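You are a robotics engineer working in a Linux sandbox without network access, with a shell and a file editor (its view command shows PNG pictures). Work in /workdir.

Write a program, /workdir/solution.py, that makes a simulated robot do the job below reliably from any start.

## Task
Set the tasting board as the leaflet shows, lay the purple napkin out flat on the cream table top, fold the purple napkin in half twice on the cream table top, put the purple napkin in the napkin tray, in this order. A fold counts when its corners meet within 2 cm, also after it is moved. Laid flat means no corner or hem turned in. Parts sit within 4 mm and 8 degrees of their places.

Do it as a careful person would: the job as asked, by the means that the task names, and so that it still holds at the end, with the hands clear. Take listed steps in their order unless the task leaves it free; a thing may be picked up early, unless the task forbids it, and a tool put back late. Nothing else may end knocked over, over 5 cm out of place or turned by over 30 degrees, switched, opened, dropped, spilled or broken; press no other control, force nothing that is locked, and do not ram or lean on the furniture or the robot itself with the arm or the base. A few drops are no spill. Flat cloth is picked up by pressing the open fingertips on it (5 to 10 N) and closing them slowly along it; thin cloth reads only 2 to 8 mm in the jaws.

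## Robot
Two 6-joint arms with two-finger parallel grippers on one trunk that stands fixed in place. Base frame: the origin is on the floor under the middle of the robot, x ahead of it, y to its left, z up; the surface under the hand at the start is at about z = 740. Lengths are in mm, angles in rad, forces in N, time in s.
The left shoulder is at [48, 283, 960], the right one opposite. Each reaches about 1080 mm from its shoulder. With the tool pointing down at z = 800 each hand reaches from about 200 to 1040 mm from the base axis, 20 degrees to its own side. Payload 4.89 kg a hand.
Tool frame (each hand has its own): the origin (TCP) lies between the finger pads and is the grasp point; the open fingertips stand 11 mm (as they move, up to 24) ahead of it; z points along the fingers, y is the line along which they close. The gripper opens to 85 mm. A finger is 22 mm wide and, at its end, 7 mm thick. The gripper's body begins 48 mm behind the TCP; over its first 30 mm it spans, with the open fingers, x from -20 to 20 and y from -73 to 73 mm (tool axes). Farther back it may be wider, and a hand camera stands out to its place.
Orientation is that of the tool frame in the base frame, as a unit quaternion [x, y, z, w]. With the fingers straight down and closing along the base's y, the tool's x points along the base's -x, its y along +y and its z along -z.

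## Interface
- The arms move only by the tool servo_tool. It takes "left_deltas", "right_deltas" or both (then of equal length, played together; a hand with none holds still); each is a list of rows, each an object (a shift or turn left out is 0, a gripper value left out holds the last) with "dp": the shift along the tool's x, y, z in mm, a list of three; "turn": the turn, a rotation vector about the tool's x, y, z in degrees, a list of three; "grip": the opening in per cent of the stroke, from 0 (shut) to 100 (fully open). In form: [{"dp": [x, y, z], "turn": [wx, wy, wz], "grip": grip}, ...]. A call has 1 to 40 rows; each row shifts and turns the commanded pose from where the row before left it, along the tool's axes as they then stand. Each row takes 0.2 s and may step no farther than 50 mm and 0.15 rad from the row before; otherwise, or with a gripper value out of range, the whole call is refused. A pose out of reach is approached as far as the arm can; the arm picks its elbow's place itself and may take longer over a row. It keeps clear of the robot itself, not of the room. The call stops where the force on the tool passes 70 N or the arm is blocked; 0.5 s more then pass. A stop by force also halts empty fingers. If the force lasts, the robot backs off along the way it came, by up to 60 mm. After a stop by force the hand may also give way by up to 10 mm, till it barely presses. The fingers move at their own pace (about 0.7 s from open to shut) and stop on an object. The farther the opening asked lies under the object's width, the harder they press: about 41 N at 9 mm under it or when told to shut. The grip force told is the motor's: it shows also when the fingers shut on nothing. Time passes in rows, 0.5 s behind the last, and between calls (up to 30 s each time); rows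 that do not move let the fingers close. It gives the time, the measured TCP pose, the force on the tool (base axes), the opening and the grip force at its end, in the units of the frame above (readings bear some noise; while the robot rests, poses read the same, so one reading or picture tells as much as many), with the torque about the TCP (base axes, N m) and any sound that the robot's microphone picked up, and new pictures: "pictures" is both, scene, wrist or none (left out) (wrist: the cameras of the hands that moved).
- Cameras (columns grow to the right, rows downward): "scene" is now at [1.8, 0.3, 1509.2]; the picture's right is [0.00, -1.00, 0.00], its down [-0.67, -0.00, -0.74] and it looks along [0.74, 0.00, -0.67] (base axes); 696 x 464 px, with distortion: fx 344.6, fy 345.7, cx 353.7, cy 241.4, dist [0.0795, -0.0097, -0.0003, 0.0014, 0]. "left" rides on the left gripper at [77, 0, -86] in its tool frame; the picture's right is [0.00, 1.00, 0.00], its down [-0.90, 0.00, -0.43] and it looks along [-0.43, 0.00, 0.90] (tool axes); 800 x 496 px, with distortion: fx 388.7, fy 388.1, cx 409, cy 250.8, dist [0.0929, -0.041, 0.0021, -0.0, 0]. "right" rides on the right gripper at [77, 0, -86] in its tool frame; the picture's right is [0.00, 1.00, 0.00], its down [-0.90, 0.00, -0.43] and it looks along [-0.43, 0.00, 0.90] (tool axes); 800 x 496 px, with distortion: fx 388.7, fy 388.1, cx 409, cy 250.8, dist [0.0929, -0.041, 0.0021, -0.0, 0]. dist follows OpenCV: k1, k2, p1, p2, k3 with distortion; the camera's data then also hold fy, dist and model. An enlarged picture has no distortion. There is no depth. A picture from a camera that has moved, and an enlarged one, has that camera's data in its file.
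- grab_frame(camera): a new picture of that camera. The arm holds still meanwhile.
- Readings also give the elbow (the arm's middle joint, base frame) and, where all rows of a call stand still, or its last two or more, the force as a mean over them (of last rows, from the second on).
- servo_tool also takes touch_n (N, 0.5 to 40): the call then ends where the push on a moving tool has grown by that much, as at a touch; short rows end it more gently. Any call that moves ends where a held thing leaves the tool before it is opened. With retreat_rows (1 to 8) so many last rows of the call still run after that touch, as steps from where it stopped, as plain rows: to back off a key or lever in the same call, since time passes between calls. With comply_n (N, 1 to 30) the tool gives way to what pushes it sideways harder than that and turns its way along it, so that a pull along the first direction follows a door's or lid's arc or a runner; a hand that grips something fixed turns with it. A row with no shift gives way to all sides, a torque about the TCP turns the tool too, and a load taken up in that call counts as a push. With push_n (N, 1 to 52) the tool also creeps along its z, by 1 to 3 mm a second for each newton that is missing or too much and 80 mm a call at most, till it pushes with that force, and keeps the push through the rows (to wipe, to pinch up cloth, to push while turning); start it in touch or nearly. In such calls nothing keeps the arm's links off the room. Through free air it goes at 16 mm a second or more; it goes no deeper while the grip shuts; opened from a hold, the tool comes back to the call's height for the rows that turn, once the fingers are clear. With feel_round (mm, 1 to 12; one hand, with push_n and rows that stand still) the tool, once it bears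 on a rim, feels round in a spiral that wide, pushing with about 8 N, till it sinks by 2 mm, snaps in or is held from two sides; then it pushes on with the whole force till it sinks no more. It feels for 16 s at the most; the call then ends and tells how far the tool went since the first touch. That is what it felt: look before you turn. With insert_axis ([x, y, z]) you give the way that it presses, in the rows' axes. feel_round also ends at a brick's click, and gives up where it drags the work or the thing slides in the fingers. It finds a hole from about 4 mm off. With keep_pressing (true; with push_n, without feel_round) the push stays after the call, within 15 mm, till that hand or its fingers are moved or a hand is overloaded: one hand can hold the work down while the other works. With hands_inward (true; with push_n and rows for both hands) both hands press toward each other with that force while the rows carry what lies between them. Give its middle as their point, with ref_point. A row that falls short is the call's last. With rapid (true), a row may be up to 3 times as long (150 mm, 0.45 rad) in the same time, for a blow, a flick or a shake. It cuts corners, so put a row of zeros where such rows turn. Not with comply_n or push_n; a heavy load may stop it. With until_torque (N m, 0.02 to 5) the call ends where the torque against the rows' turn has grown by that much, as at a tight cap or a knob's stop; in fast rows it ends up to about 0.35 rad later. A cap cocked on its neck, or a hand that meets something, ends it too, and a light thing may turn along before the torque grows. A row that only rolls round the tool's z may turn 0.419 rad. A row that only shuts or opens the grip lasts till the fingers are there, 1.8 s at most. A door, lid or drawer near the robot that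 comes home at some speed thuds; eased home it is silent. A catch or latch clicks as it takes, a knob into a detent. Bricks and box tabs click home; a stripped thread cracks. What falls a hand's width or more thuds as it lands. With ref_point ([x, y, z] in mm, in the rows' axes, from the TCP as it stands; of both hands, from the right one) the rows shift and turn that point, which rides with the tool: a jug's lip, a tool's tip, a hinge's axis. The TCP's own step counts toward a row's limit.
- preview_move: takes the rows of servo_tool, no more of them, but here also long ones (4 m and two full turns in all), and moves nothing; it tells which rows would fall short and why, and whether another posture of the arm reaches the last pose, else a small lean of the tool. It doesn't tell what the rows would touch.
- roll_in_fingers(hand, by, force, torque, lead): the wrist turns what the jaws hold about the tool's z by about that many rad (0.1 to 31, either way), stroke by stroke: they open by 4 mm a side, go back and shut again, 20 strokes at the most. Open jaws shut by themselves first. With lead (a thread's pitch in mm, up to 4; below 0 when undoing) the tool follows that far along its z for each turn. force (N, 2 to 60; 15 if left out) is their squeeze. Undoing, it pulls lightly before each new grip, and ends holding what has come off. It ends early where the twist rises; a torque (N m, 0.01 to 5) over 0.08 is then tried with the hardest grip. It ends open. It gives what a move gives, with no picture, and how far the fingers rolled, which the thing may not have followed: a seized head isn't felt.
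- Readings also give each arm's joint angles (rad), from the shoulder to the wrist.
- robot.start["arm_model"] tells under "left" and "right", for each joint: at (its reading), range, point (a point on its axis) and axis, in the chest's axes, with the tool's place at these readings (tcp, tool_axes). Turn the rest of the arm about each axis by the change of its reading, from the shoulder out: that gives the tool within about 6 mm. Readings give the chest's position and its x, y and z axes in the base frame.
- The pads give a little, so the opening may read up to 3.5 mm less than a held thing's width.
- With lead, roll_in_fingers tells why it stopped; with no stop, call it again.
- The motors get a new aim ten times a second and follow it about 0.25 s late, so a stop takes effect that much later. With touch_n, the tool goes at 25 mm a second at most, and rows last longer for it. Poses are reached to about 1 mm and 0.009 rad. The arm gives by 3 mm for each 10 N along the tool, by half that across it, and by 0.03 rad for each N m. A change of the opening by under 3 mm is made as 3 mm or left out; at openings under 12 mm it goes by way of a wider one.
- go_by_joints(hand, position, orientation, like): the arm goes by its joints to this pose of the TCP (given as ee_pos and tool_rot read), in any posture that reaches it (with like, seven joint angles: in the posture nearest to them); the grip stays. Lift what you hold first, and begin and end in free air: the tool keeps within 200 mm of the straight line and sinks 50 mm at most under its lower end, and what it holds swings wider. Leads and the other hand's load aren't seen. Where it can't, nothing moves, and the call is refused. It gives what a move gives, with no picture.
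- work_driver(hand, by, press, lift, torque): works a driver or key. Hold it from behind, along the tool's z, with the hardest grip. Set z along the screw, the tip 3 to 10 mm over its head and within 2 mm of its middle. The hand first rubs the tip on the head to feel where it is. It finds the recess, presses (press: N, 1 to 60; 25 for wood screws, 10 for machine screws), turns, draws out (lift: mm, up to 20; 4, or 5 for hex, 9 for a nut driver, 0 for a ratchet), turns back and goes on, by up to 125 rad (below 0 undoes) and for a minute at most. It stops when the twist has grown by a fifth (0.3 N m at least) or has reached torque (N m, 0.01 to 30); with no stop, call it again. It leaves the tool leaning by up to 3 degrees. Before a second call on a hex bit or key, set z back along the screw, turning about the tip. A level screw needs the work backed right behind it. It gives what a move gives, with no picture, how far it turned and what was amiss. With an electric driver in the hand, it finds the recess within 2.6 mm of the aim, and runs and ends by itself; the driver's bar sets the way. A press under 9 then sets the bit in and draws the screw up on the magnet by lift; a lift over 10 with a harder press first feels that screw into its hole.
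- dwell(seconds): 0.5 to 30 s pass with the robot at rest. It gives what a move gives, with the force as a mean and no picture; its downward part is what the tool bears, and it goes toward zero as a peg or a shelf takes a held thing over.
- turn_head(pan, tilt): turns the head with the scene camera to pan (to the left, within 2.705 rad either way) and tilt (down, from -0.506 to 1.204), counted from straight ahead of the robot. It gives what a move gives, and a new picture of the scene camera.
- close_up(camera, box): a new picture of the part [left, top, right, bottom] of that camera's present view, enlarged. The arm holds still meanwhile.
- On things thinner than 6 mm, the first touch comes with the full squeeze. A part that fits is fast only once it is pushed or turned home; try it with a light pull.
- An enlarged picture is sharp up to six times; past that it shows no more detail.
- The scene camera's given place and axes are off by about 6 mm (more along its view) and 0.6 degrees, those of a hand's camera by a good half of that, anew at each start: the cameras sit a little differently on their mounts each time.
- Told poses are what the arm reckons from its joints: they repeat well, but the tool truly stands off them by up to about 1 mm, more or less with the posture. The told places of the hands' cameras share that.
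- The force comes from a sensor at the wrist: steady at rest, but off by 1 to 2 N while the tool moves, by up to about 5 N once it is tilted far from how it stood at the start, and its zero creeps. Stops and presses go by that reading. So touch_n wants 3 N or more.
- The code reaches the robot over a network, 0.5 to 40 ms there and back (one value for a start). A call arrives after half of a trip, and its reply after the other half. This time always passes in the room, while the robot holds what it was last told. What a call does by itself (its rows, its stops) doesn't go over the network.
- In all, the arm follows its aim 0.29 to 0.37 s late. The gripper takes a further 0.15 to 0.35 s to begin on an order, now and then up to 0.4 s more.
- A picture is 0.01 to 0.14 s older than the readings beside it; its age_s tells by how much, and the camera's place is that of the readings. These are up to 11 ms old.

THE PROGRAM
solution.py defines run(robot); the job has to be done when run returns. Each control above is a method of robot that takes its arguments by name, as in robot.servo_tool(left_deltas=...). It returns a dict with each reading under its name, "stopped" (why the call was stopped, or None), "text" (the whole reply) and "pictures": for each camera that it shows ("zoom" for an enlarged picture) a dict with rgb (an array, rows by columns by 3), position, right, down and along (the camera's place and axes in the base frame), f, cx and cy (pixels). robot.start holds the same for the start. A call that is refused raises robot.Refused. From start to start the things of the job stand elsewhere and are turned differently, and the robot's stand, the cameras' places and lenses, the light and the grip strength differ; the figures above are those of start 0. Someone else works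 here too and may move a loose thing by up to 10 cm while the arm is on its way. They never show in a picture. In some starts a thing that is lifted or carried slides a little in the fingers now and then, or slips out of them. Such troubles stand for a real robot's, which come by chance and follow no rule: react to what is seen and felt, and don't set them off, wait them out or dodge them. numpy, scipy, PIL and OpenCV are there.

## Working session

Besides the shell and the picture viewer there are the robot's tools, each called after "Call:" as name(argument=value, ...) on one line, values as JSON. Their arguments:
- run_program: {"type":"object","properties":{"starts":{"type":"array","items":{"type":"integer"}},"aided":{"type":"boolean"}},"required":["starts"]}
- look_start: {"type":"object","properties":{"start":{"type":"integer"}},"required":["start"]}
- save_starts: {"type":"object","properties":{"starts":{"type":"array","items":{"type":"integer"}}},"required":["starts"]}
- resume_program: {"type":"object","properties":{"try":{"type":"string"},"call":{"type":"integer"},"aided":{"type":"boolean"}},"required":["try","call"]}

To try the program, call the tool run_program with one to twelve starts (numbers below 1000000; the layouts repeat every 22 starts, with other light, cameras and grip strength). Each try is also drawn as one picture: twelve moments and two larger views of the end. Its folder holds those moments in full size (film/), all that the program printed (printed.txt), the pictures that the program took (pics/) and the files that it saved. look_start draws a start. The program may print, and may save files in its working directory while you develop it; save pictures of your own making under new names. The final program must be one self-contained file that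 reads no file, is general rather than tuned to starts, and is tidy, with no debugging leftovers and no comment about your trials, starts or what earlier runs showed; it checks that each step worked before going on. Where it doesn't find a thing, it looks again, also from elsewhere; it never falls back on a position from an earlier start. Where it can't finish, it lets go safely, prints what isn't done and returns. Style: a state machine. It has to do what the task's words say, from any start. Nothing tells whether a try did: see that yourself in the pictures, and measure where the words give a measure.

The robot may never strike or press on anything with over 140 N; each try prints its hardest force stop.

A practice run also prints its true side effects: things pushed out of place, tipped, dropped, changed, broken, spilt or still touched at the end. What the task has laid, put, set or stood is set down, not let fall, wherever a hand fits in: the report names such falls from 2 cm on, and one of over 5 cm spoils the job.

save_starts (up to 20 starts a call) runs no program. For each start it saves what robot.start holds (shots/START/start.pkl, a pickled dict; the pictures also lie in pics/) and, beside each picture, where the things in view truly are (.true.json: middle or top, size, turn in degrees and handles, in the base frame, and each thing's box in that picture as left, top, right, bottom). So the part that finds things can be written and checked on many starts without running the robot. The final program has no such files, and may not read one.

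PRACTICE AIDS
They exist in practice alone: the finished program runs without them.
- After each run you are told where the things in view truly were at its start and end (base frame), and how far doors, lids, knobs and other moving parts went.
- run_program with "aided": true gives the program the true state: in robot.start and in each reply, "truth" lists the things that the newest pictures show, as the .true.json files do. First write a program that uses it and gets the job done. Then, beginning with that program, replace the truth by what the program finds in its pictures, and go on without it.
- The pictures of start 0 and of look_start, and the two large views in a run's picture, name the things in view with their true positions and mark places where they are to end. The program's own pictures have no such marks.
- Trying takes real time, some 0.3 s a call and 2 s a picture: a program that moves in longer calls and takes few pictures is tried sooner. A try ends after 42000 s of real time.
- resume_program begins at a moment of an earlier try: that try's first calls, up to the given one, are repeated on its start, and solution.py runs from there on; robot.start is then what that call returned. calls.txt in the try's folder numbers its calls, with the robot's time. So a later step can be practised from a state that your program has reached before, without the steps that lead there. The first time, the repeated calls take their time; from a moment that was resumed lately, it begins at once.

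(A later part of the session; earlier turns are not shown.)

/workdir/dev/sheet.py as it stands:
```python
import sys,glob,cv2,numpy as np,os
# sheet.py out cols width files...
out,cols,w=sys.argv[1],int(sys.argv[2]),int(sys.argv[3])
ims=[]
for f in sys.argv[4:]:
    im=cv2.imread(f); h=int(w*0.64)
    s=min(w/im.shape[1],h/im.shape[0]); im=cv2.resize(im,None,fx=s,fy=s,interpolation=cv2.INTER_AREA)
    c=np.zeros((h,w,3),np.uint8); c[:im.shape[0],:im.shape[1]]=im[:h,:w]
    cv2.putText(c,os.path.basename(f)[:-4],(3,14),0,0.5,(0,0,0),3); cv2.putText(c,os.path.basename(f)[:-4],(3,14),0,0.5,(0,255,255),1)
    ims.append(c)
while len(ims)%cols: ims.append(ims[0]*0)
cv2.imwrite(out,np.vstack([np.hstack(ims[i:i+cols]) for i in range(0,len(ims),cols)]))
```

```bash
cd /workdir; sed -n 44,90p dev/cl4.py | cut -c1-260; echo; sed -n 46,60p dev/cl5.py | cut -c1-260; ls runs/016_start127/pics | grep png | tr '\n' ' '; grep -n "NAP\|AIM\|STRETCH\|P2\|P1" runs/016_start127/log.txt | cut -c1-170 | grep -v "NAP  " | tail -34
```

```text
def slide(b,pts,to,yaw,op,push):
    b.go({h:[P(h,pts[h],800,yaw[h]),P(h,pts[h],749,yaw[h])] for h in pts},grip=op)
    n=int(max(np.linalg.norm(to[h]-pts[h]) for h in pts)/12)+1
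    b.call({h:[{}]*2+[{'dp':b.cmd[h][1].inv().apply([*(to[h]-pts[h])/n,0]).tolist()}]*n for h in pts},push_n=push)
    for h in pts: b.cmd[h]=(b.pose(h)[0]-[0,0,.3*push],b.cmd[h][1])
    b.go({h:[(b.cmd[h][0]+[0,0,60],None)] for h in pts}); b.nap('slid')
def fold(b,spots,dst,V,tag,zl):
    a=V['a']; yaw,ok=pinch(b,spots,a,5,V['mode'],push=V['push']); print(tag,'w',[b.last[h+'_grip_width'] for h in spots],end=' ')
    if not all(ok.values()): put_back(b,list(spots)); return False
    lean,zend={'lean':(35,9),'up':(0,2),'wipe':(0,2),'back':(-25,6)}[V['rel']]; paths={}
    for h,(e,n,_) in spots.items():
        s=e+n*a; t=dst[h]-n*(a-6); L=np.linalg.norm(t-s); H=L/2*V['H']
        paths[h]=[tipat(s+(t-s)*f,742+z,down(yaw[h],lean*g,az(-n))) for f,z,g in((.1,L*.12+10,0),(.3,H*.7,0),(.5,H,.2),(.7,H*.7,.6),(.9,L*.1+10,1),(1,zend+zl,1))]
    b.go(paths,step=20,pictures='wrist'); b.nap(tag+' held')
    b.call({h:[{'grip':22/.85}] for h in spots},pictures='wrist'); b.nap(tag+' open')
    out={'lean':a+12,'up':4,'wipe':a+20,'back':0}[V['rel']]
    b.go({h:[(b.cmd[h][0]+[*(spots[h][1]*out),.5],None),(b.cmd[h][0]+[*(spots[h][1]*(out+5)),70],None)] for h in spots},step=12,pictures='wrist')
    return True
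def errs(C,pairs): return [round(float(np.linalg.norm(C[i,:2]-C[j,:2]))) for i,j in pairs]
def run(robot):
    b=Bot(robot)
    rng=np.random.default_rng(int(robot.start['pictures']['scene']['rgb'].sum()))
    ch=lambda *x:x[rng.integers(len(x))]
    V=dict(over=ch(530,545),a=ch(24,32),mode=ch('inner','inner','sym'),push=12,H=ch(.9,1),rel=ch('lean','up','wipe','back'),ins=ch(16,50),two=ch(0,1)); log('VAR',V); print(V)
    my=50
    if not lay(b,my,V): return
    C=b.nap()[:,:2]; u=unit(C[0]-C[1]); n=np.array([-u[1],u[0]])
    pts={'left':C[0]-u*45+n*20,'right':C[1]+u*45+n*20}; to={h:np.array([868,my+SG[h]*100.]) for h in SH}
    slide(b,pts,to,{'left':-180+az(u)-90+20,'right':180+az(u)-90-20} if 0 else {'left':-90,'right':90},0,4)
    C=look(b,[740,my],'flat'); op=b.truth('purple napkin')['lies_open']; e=errs(C,((0,1),(1,2),(2,3),(3,0))); print('flat',op,e)
    if min(e)<265: return
    for k in range(2):
        C=b.nap()[:,:2]; u=unit(C[0]-C[1]); n=np.array([-u[1],u[0]]); s=V['ins']
        if fold(b,{'left':(C[0]-u*s,n,-90),'right':(C[1]+u*s,n,90)},{'left':C[3]-u*s,'right':C[2]+u*s},V,'fold1',2): break
    C=look(b,[680,my],'fold1'); e=errs(C,((0,3),(1,2))); print(e,(C[0]-C[3]),(C[1]-C[2]))
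    if max(e)>45: return
    V['push']=ch(12,20); V['a']=ch(28,38); print(V['push'],V['a'],end=' ')
    for k in range(2):
        C=b.nap()[:,:2]; n=unit(C[1]+C[2]-C[0]-C[3]); u=np.array([-n[1],n[0]]); l=C[3]+n*min((C[0]-C[3])@n,0); r=C[2]
        if V['two']: ok=fold(b,{'left':(l+u*18,n,0),'right':(l+u*125,n,180)},{'left':r+u*18,'right':r+u*125},V,'fold2',6) if 0 else fold(b,{'left':(l+u*45,n,0)},{'left':r+u*45},V,'fold2',6)
        else: ok=fold(b,{'left':(l+u*72,n,0)},{'left':r+u*72},V,'fold2',6)
        if ok: break
    C=look(b,[680,my-60],'fold2'); print(C[0]-C[1],C[3]-C[2])
    C=C[:,:2]; c=C.mean(0); n=unit([0,1]); e=c+[50,0]; e[1]=C[:,1].min()
    pinch(b,{'left':(e,n,0)},40,5,'inner',push=20); print('w4',b.last['left_grip_width'],end=' ')
    b.go({'left':[(b.cmd['left'][0]+[0,60,170],None)]},step=25,pictures='both'); print((b.nap('lifted')-b.pose('left')[0]+[0,0,24]).round().astype(int).tolist())
    log('end',time.strftime('%H:%M:%S'))

def drape(b,spots,ends,d,V,tag,op,push,z0=740,wipe=None):
    """spots: hand -> (xy, closing direction, preferred yaw); the ridge is dragged along d to ends"""
    yaw,ok=pinch(b,spots,op/2,op/2,'sym',push=push,tl=0); print(tag,'w',[b.last[h+'_grip_width'] for h in spots],end=' ')
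    if not all(ok.values()): put_back(b,list(spots)); return False
    L=145-op/2; wipe=V['wipe'] if wipe is None else wipe; up={}; paths={}
    for h,(c,n,_) in spots.items():
        y2=yaw[h]+wrap(az(d)-az(n),180); s=ends[h]-d*(L+wipe); R=down(y2)
        up[h]=[tipat(c,z0+L+V['clear']+(z0>740)*20,down(yaw[h])),P(h,s,z0+L+V['clear']+(z0>740)*20,y2)]
        paths[h]=[P(h,s,z0+L+3,y2),P(h,s+d*(wipe*.8+5),z0+L-10,y2),P(h,ends[h]-d*45,z0+50,y2),tipat(ends[h],z0+12,down(y2,V['lean'],az(-d)))]
    b.go(up,step=25); b.r.dwell(seconds=1); b.call({h:[{}] for h in spots},pictures='both'); b.nap(tag+' hung')
    b.go(paths,step=V['step'],pictures='wrist'); b.nap(tag+' held')
    b.call({h:[{'grip':26/.85}] for h in spots})
    b.go({h:[(b.cmd[h][0]+[*(d*14),14],None),(b.cmd[h][0]+[*(d*20),70],None)] for h in spots},step=12)
    return True
def errs(C,pairs): return [round(float(np.linalg.norm(C[i,:2]-C[j,:2]))) for i,j in pairs]
000_left.png 000_right.png 000_scene.png 005_right.png 011_left.png 018_scene.png 019_left.png 019_right.png 022_left.png 022_right.png 023_left.png 023_right.png 029_left.png 029_right.png 036_scene.png 037_left.png 037_right.png 038_left.png 038_right.png 040_left.png 040_right.png 042_left.png 042_right.png 044_left.png 044_right.png 050_left.png 050_right.png 056_right.png 058_left.png 058_right.png 059_zoom.png 065_left.png 065_right.png 071_scene.png 072_left.png 072_right.png 073_left.png 073_right.png 074_left.png 074_right.png 077_left.png 077_right.png 078_left.png 078_right.png 080_zoom.png 084_left.png 090_scene.png 091_left.png 093_left.png 095_left.png 095_right.png 096_zoom.png 21:STRETCH 279
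24:   NAP hung ([[1015.0, 187.0, 769.0], [957.0, -84.0, 771.0], [972.0, -90.0, 1036.0], [974.0, 179.0, 1034.0]], 0.15, 1046.0)
26:   NAP laid ([[880.0, 201.0, 741.0], [876.0, -88.0, 741.0], [621.0, -90.0, 746.0], [621.0, 180.0, 745.0]], 0.93, 758.0)
27:AIM flat [623, 182, 745] [623, -91, 745]
30:   NAP released ([[878.0, 198.0, 741.0], [872.0, -89.0, 741.0], [588.0, -97.0, 751.0], [595.0, 192.0, 741.0]], 0.97, 751.0)
32:   NAP flat ([[878.0, 198.0, 741.0], [872.0, -89.0, 741.0], [588.0, -97.0, 751.0], [595.0, 192.0, 741.0]], 0.97, 751.0)
38:   NAP pinched ([[855.0, 175.0, 760.0], [850.0, -66.0, 761.0], [593.0, -96.0, 751.0], [598.0, 195.0, 741.0]], 0.94, 771.0)
40:P1 {'left': 1.7, 'right': 1.7} [0, -1, -1] [0, -1, -1]
43:STRETCH 265
46:   NAP fold1 hung ([[883.0, -64.0, 1035.0], [622.0, -66.0, 1034.0], [591.0, -54.0, 771.0], [884.0, -61.0, 760.0]], 0.13, 1045.0)
48:   NAP fold1 back ([[882.0, 146.0, 864.0], [622.0, 144.0, 862.0], [589.0, -5.0, 743.0], [880.0, -18.0, 753.0]], 0.59, 875.0)
50:   NAP fold1 over ([[865.0, 35.0, 800.0], [604.0, 45.0, 798.0], [588.0, -11.0, 744.0], [879.0, -14.0, 753.0]], 0.49, 811.0)
52:   NAP fold1 over ([[865.0, 3.0, 747.0], [604.0, 4.0, 745.0], [591.0, -14.0, 741.0], [881.0, -17.0, 756.0]], 0.5, 758.0)
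53:AIM fold1 [864, 3, 748] [605, 5, 746]
56:   NAP released ([[877.0, -24.0, 745.0], [603.0, -2.0, 742.0], [589.0, -18.0, 744.0], [884.0, -28.0, 744.0]], 0.52, 752.0)
58:   NAP fold1 ([[877.0, -24.0, 745.0], [603.0, -2.0, 742.0], [589.0, -18.0, 744.0], [884.0, -28.0, 744.0]], 0.52, 752.0)
64:   NAP slid ([[880.0, -26.0, 744.0], [596.0, -17.0, 743.0], [586.0, -27.0, 744.0], [882.0, -29.0, 743.0]], 0.53, 750.0)
72:   NAP slid ([[877.0, -27.0, 744.0], [593.0, -21.0, 743.0], [582.0, -32.0, 743.0], [879.0, -30.0, 743.0]], 0.51, 750.0)
75:   NAP fixed ([[877.0, -27.0, 744.0], [593.0, -21.0, 743.0], [582.0, -32.0, 743.0], [879.0, -30.0, 743.0]], 0.51, 750.0)
81:   NAP pinched ([[873.0, -28.0, 744.0], [617.0, 3.0, 785.0], [618.0, 3.0, 764.0], [875.0, -30.0, 743.0]], 0.46, 792.0)
83:P2 {'right': 2.3, 'left': 4.4} [-1, 0, 22] [-1, 0, 1]
86:STRETCH 107
89:   NAP fold2 hung ([[674.0, -62.0, 791.0], [630.0, -6.0, 1056.0], [630.0, -5.0, 1036.0], [668.0, -31.0, 775.0]], 0.08, 1064.0)
91:   NAP fold2 back ([[738.0, -68.0, 747.0], [840.0, -7.0, 884.0], [840.0, -6.0, 864.0], [713.0, -23.0, 740.0]], 0.28, 893.0)
93:   NAP fold2 over ([[727.0, -68.0, 747.0], [786.0, -33.0, 820.0], [786.0, -32.0, 800.0], [712.0, -22.0, 741.0]], 0.28, 829.0)
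95:   NAP fold2 over ([[724.0, -67.0, 747.0], [744.0, -32.0, 770.0], [744.0, -32.0, 750.0], [710.0, -22.0, 741.0]], 0.27, 778.0)
96:AIM fold2 [746, 71, 750] [745, -31, 749]
99:   NAP released ([[719.0, -73.0, 743.0], [719.0, -54.0, 744.0], [715.0, -57.0, 741.0], [705.0, -26.0, 741.0]], 0.28, 758.0)
101:   NAP fold2 ([[719.0, -73.0, 743.0], [719.0, -54.0, 744.0], [715.0, -57.0, 741.0], [705.0, -26.0, 741.0]], 0.28, 758.0)
106:   NAP pinched ([[756.0, -30.0, 771.0], [749.0, -23.0, 767.0], [749.0, -22.0, 763.0], [724.0, -1.0, 774.0]], 0.23, 791.0)
112:   NAP stow hung ([[847.0, 428.0, 984.0], [839.0, 434.0, 980.0], [839.0, 434.0, 976.0], [810.0, 451.0, 986.0]], 0.13, 1003.0)
114:   NAP stow held ([[727.0, 268.0, 762.0], [719.0, 274.0, 759.0], [718.0, 274.0, 754.0], [690.0, 291.0, 765.0]], 0.23, 782.0)
117:   NAP released ([[708.0, 240.0, 747.0], [704.0, 251.0, 747.0], [697.0, 255.0, 746.0], [683.0, 273.0, 753.0]], 0.25, 766.0)
119:   NAP stow ([[708.0, 240.0, 747.0], [704.0, 251.0, 747.0], [697.0, 255.0, 746.0], [683.0, 273.0, 753.0]], 0.25, 766.0)
```

View /workdir/runs/016_start127/film.png

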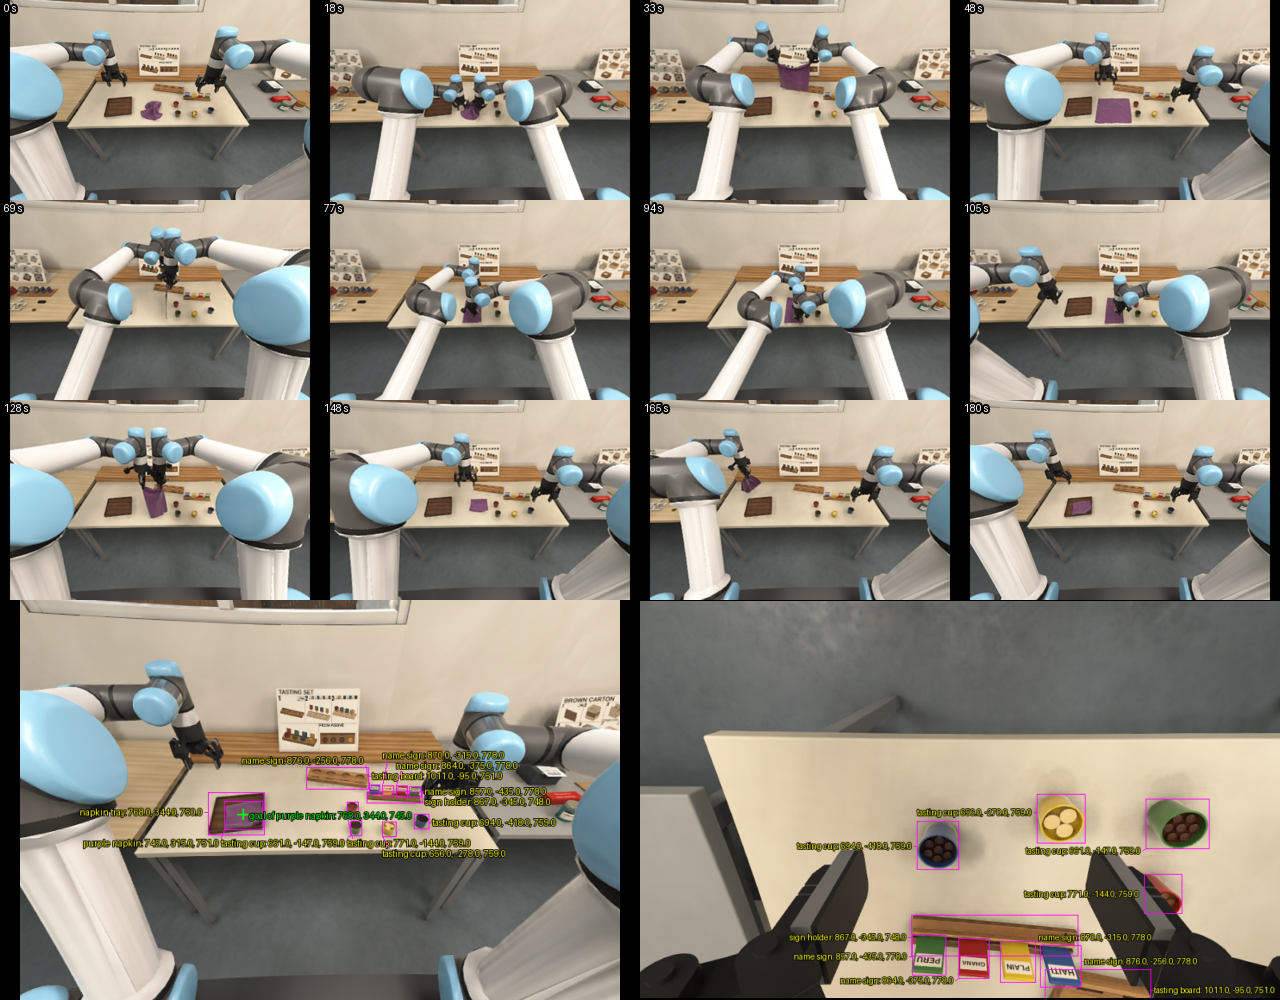

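```bash
cd /workdir; p=runs/016_start127/pics; q=runs/016_start17/pics; ls $q | grep png | tr '\n' ' '; python3 dev/sheet.py pics/a.png 3 640 $p/029_right.png $p/029_left.png $p/038_right.png $p/040_right.png $p/042_right.png $p/044_left.png $p/058_left.png $p/059_zoom.png $p/065_right.png $p/074_right.png $p/078_left.png $p/080_zoom.png
```

```text
000_left.png 000_right.png 000_scene.png 005_right.png 011_left.png 018_scene.png 019_left.png 019_right.png 022_left.png 022_right.png 023_left.png 023_right.png 029_left.png 029_right.png 033_left.png 033_right.png 038_left.png 038_right.png 045_scene.png 046_left.png 046_right.png 047_left.png 047_right.png 049_left.png 049_right.png 051_left.png 051_right.png 053_left.png 053_right.png 060_right.png 066_right.png 067_left.png 067_right.png 068_zoom.png 074_left.png 074_right.png 077_left.png 077_right.png 082_left.png 082_right.png 086_left.png 086_right.png 090_left.png 090_right.png 094_left.png 094_right.png 
```

View /workdir/pics/a.png

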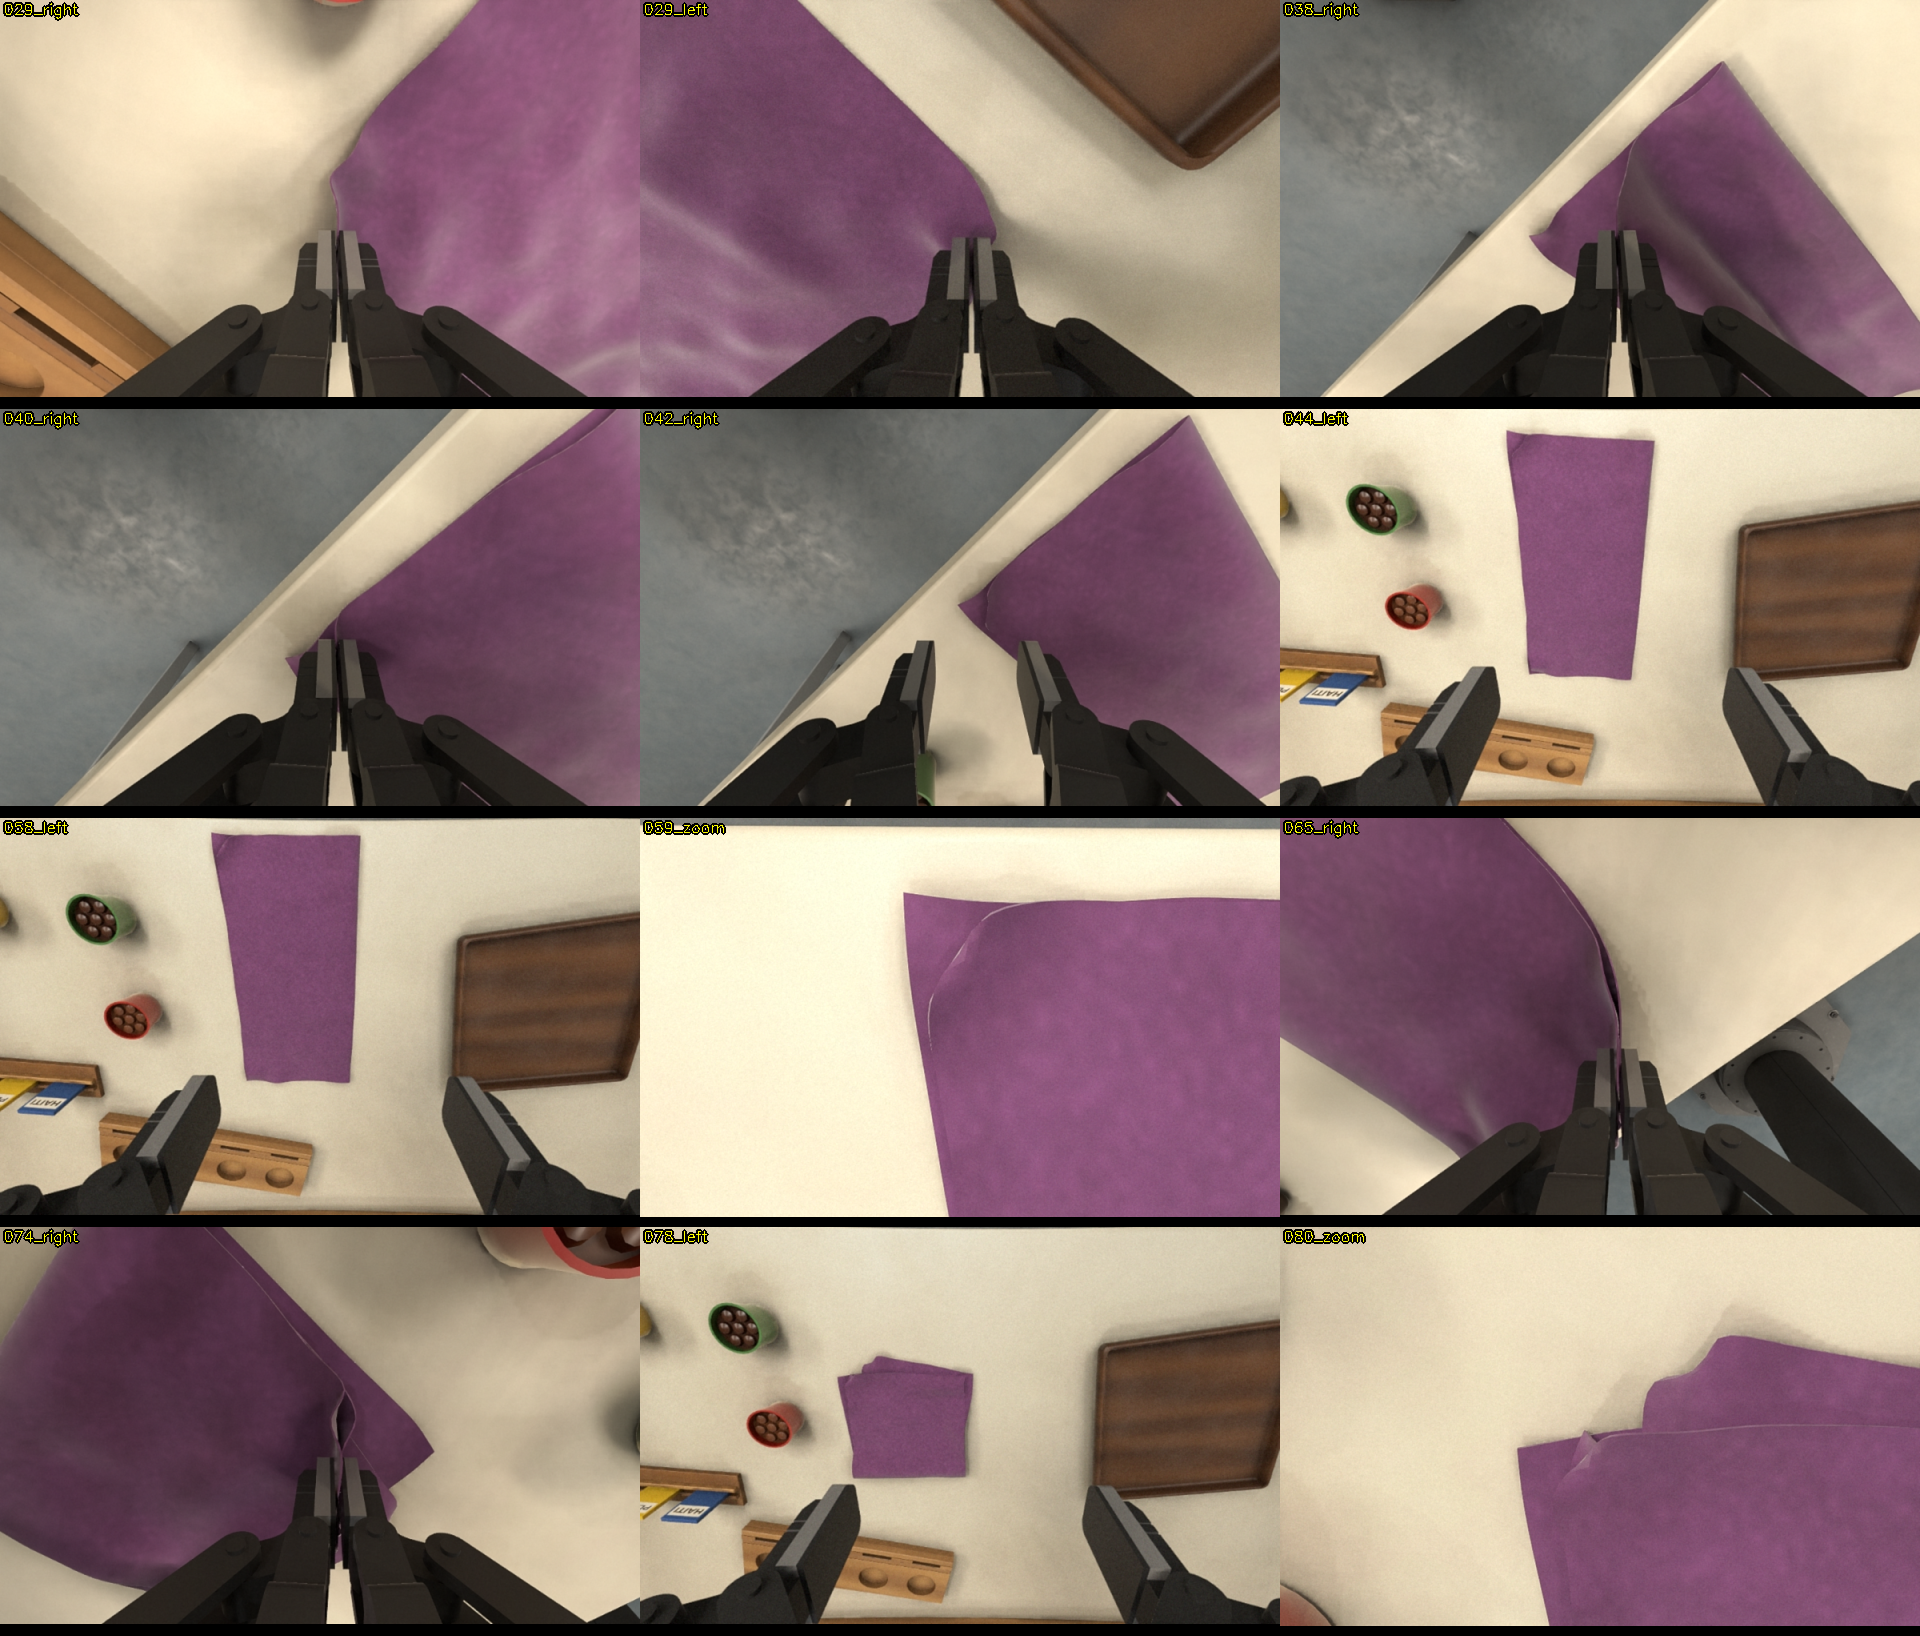

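```bash
cd /workdir; sed -n 61,84p dev/cl5.py | cut -c1-250; echo ------; sed -n 13,27p dev/cl6.py | cut -c1-250; sed -n 51,99p dev/cl6.py | cut -c1-250; for s in 012_start171 012_start17 013_start39 013_start83; do echo $s; grep "NAP f" runs/$s/log.txt | sed 's/\.0//g' | cut -c1-140; done
```

```text
def run(robot):
    b=Bot(robot)
    rng=np.random.default_rng(int(robot.start['pictures']['scene']['rgb'].sum()))
    ch=lambda *x:x[rng.integers(len(x))]
    V=dict(diag=ch(5,45),end=ch('vert','back'),wipe=ch(15,70),clear=30,step=ch(15,45),lean=ch(0,30),op=ch(40,60),push=ch(12,25)); log('VAR',V); print(V)
    my=70
    if not lay(b,my,V): return
    C=look(b,[760,my],'flat'); op=b.truth('purple napkin')['lies_open']; e=errs(C,((0,1),(1,2),(2,3),(3,0))); print('flat',op,e)
    if min(e)<250: return
    for k in range(2):
        C=b.nap()[:,:2]; u=unit(C[0]-C[1]); n=np.array([-u[1],u[0]])
        if drape(b,{'left':(C[0]+n*145-u*28,n,-90),'right':(C[1]+n*145+u*28,n,90)},{h:np.array([660,my+SG[h]*117.]) for h in SH},np.array([-1.,0]),V,'fold1',40,12): break
    C=look(b,[720,my],'fold1'); e=errs(C,((0,3),(1,2))); print((C[0]-C[3]),(C[1]-C[2]))
    if max(e)>50: return
    for k in range(2):
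        C=b.nap()[:,:2]; n=unit(C[1]+C[2]-C[0]-C[3]); u=np.array([n[1],-n[0]]); c=C.mean(0)+u*65
        if drape(b,{'left':(c,n,0)},{'left':np.array([c[0],my-40])},np.array([0,-1.]),V,'fold2',V['op'],V['push']): break
    C=look(b,[720,my],'fold2'); print((C-C.mean(0))[:,:2].round().astype(int).tolist())
    if np.ptp(C[:,:2],axis=0).max()>60: return
    tr=b.truth('napkin tray'); t=np.radians(tr['yaw']); d=np.array([np.cos(t),np.sin(t)]); tc=np.array(tr.get('top',tr.get('centre'))[:2])
    c=np.array([c[0],my-40+5.])
    drape(b,{'left':(c,np.array([0,1.]),0)},{'left':tc+d*55},d,V,'stow',44,12,745,15)
    C=look(b,tc,'stow'); print((C-C.mean(0))[:,:2].round().astype(int).tolist())
    log('end',time.strftime('%H:%M:%S'))
------
def pinch(b,spots,push=12,lift=25):
    """spots: hand -> dict(c centre, n closing direction, pref yaw, op, tl, k shift share)"""
    paths={}; rows={}; yaws={}
    for h,s in spots.items():
        yaws[h]=cyaw(s['n'],s['pref']); R=down(yaws[h],s['tl'],az(s['n'])); op=s['op']
        paths[h]=[tipat(s['c'],815,R),tipat(s['c'],751,R)]
        seq=[op,op*.7,max(op*.4,13),0]
        rows[h]=[{'grip':op/.85}]*2+[{'dp':(R.inv().apply([*(s['n']*(s.get('k',0)*(w0-w1)+.01)),0])*[1,1,0]).tolist(),'grip':w1/.85} for w0,w1 in zip(seq,seq[1:])]+[{'dp':[0.02*(-1)**i,0,0]} for i in range(4)]
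    b.call({h:[{'grip':s['op']/.85}] for h,s in spots.items()})
    b.go(paths)
    b.call(rows,push_n=push)
    for h in spots:
        p,R=b.pose(h); b.cmd[h]=(p+b.cmd[h][1].apply([0,0,.3*push]),b.cmd[h][1])
    b.go({h:[tipat(tip(b,h),745,b.cmd[h][1]),tipat(tip(b,h),741+lift,b.cmd[h][1])] for h in spots},step=10,pictures='wrist'); b.nap('pinched')
    return yaws,{h:b.last[h+'_grip_width'] for h in spots}
def drape(b,yaw,n,ends,d,tag,L,z0=740,wipe=25):
    """n: the present direction that is to become d"""
    up={}; paths={}; turn=wrap(az(d)-az(n),180); hz=z0+L+30+(z0>740)*20; y2={h:yaw[h]+turn for h in yaw}
    for h in yaw:
        s=ends[h]-d*(L+wipe)
        up[h]=[tipat(tip(b,h),hz,down(yaw[h])),P(h,s,hz,y2[h])]
        paths[h]=[P(h,s,z0+L+3,y2[h]),P(h,s+d*(wipe*.8+5),z0+L-10,y2[h]),P(h,ends[h]-d*45,z0+50,y2[h]),tipat(ends[h],z0+12,down(y2[h],20,az(-d)))]
    b.go(up,step=25); b.r.dwell(seconds=1); b.call({h:[{}] for h in yaw},pictures='scene'); b.nap(tag+' hung')
    b.go(paths,step=20,pictures='wrist'); b.nap(tag+' held')
    b.call({h:[{'grip':26/.85}] for h in yaw})
    b.go({h:[(b.cmd[h][0]+[*(d*10),14],None),(b.cmd[h][0]+[*(d*14),70],None)] for h in yaw},step=12)
def errs(C,pairs): return [round(float(np.linalg.norm(C[i,:2]-C[j,:2]))) for i,j in pairs]
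def I(a): return np.round(a).astype(int).tolist()
def run(robot):
    b=Bot(robot)
    rng=np.random.default_rng(int(robot.start['pictures']['scene']['rgb'].sum()))
    ch=lambda *x:x[rng.integers(len(x))]
    V=dict(a=ch(30,40),diag=ch(15,45),pull=ch(22,35),press=ch(0,1),tl2=ch(1.5,3),a2=ch(32,42),k2=ch(0,.5)); log('VAR',V); print(V)
    my=70
    if not lay(b,my,V): return
    C=look(b,[760,my],'flat'); op=b.truth('purple napkin')['lies_open']; e=errs(C,((0,1),(1,2),(2,3),(3,0))); print('flat',op,e,end=' ')
    if min(e)<240: return
    for k in range(2):
        C=b.nap()[:,:2]; u=unit(C[0]-C[1]); n=np.array([-u[1],u[0]]); m=(C[0]+C[1])/2
        yaw,w=pinch(b,{'left':dict(c=C[0]+n*145-u*26,n=n,pref=-90,op=40,tl=0),'right':dict(c=C[1]+n*145+u*26,n=n,pref=90,op=40,tl=0)})
        if min(w.values())>1.2: break
        put_back(b,list(SH))
    g=np.linalg.norm(tip(b,'left')-tip(b,'right'))/2; mid=np.array([750,my+80.])
    b.go({h:[tipat(tip(b,h),900,down(yaw[h]))]+[tipat(mid+SG[h]*g*rot2(u,t),900,down(yaw[h]+t)) for t in np.linspace(0,wrap(0-az(u)),5)] for h in SH},step=35)
    t=wrap(0-az(u)); yaw={h:yaw[h]+t for h in SH}
    drape(b,yaw,Y,{h:np.array([750+SG[h]*g,my-70.]) for h in SH},-Y,'fold1',125)
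    C=look(b,[740,my],'fold1'); e=errs(C,((0,3),(1,2))); print('f1',I(C[0]-C[3]),I(C[1]-C[2]))
    if max(e)>50: return
    for k in range(3):
        C=b.nap()[:,:2]; n=unit(C[1]+C[2]-C[0]-C[3]); u=np.array([-n[1],n[0]]); m=C.mean(0); a=V['a2']
        out=max(((C[0]+C[1])/2-m)@-u,((C[2]+C[3])/2-m)@-u); e=m-u*out
        yaw,w=pinch(b,{'left':dict(c=e+u*(a-7)/2,n=u,pref=0,op=a+7,tl=V['tl2'],k=V['k2']*0),'right':dict(c=m+u*(143-14),n=n,pref=90,op=44,tl=0)},push=20); print('w2',w,end=' ')
        if min(w.values())>1.2: break
        put_back(b,list(SH))
    g=np.linalg.norm(tip(b,'left')-tip(b,'right'))/2
    drape(b,yaw,n,{h:np.array([670,my+SG[h]*g]) for h in SH},-X,'fold2',128)
    C=look(b,[720,my],'fold2'); print('f2',I((C-C.mean(0))[:,:2]))
    if np.ptp(C[:,:2],axis=0).max()>60: return
    tr=b.truth('napkin tray'); t=np.radians(tr['yaw']+90); d=-np.array([np.cos(t),np.sin(t)]); tc=np.array(tr.get('top',tr.get('centre'))[:2])
    m=C[:,:2].mean(0); e=np.array([m[0]-143,m[1]-72]); a=42
    yaw,w=pinch(b,{'left':dict(c=e+X*(a-14)/2,n=X,pref=-90,op=a+14,tl=3)},push=20); print('w4',w,end=' ')
    drape(b,yaw,-X,{'left':tc+d*55},d,'stow',125,745,10)
    C=look(b,tc,'stow'); print('st',I((C-C.mean(0))[:,:2]))
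    log('end',time.strftime('%H:%M:%S'))
012_start171
   NAP flat ([[872, 234, 741], [884, -54, 741], [607, -71, 754], [600, 205, 741]], 0.94, 754)
   NAP fold1 hung ([[813, 209, 758], [804, -75, 764], [784, -84, 767], [805, 200, 766]], 09, 907)
   NAP fold1 held ([[792, 210, 741], [788, -79, 745], [784, -89, 741], [779, 204, 741]], 0.49, 767)
   NAP fold1 ([[792, 210, 741], [788, -79, 744], [784, -89, 741], [779, 204, 741]], 0.51, 755)
   NAP fold2 hung ([[788, 166, 751], [761, 125, 754], [750, 142, 741], [740, 164, 741]], 0.1, 906)
   NAP fold2 held ([[792, 162, 741], [760, 134, 740], [742, 161, 745], [723, 153, 741]], 0.26, 788)
   NAP fold2 ([[791, 165, 741], [759, 136, 741], [742, 162, 746], [723, 153, 741]], 0.28, 775)
012_start17
   NAP flat ([[870, 237, 741], [880, -51, 741], [601, -76, 748], [624, 192, 741]], 0.91, 758)
   NAP fold1 hung ([[875, 204, 761], [890, -75, 771], [860, -94, 769], [865, 189, 770]], 0.14, 907)
   NAP fold1 held ([[792, 208, 743], [787, -84, 743], [782, -96, 741], [787, 194, 745]], 0.49, 763)
   NAP fold1 ([[792, 208, 743], [789, -82, 743], [784, -95, 741], [787, 194, 745]], 0.5, 760)
   NAP fold2 hung ([[787, 233, 756], [772, 202, 760], [708, 107, 741], [726, 231, 745]], 0.17, 909)
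   NAP fold2 held ([[803, 159, 741], [778, 150, 741], [718, 60, 740], [700, 222, 746]], 0.28, 778)
   NAP fold2 ([[804, 159, 741], [778, 150, 741], [718, 60, 741], [700, 222, 746]], 0.29, 777)
013_start39
   NAP flat ([[881, 205, 741], [848, -82, 741], [589, -69, 754], [594, 209, 741]], 0.93, 757)
   NAP fold1 hung ([[892, 145, 766], [612, 144, 762], [601, 154, 771], [882, 160, 804]], 0.12, 909)
   NAP fold1 held ([[891, 107, 741], [605, 137, 741], [599, 136, 746], [884, 107, 743]], 0.4, 782)
   NAP fold1 ([[892, 109, 741], [605, 136, 741], [600, 135, 746], [885, 109, 743]], 0.46, 770)
   NAP fold2 hung ([[841, 171, 798], [799, 157, 798], [781, 161, 812], [863, 174, 808]], 0.14, 922)
   NAP fold2 held ([[804, 153, 741], [737, 159, 741], [713, 168, 745], [797, 155, 745]], 0.27, 778)
   NAP fold2 ([[805, 152, 741], [737, 160, 741], [713, 169, 745], [799, 155, 744]], 0.28, 773)
013_start83
   NAP flat ([[893, 224, 741], [888, -65, 741], [617, -76, 741], [603, 208, 741]], 0.95, 753)
   NAP fold1 hung ([[897, 136, 760], [610, 147, 746], [584, 148, 782], [876, 158, 762]], 09, 906)
   NAP fold1 held ([[895, 79, 741], [607, 95, 740], [581, 120, 741], [876, 142, 741]], 0.45, 780)
   NAP fold1 ([[896, 80, 741], [607, 96, 740], [581, 120, 741], [876, 142, 741]], 0.48, 755)
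```

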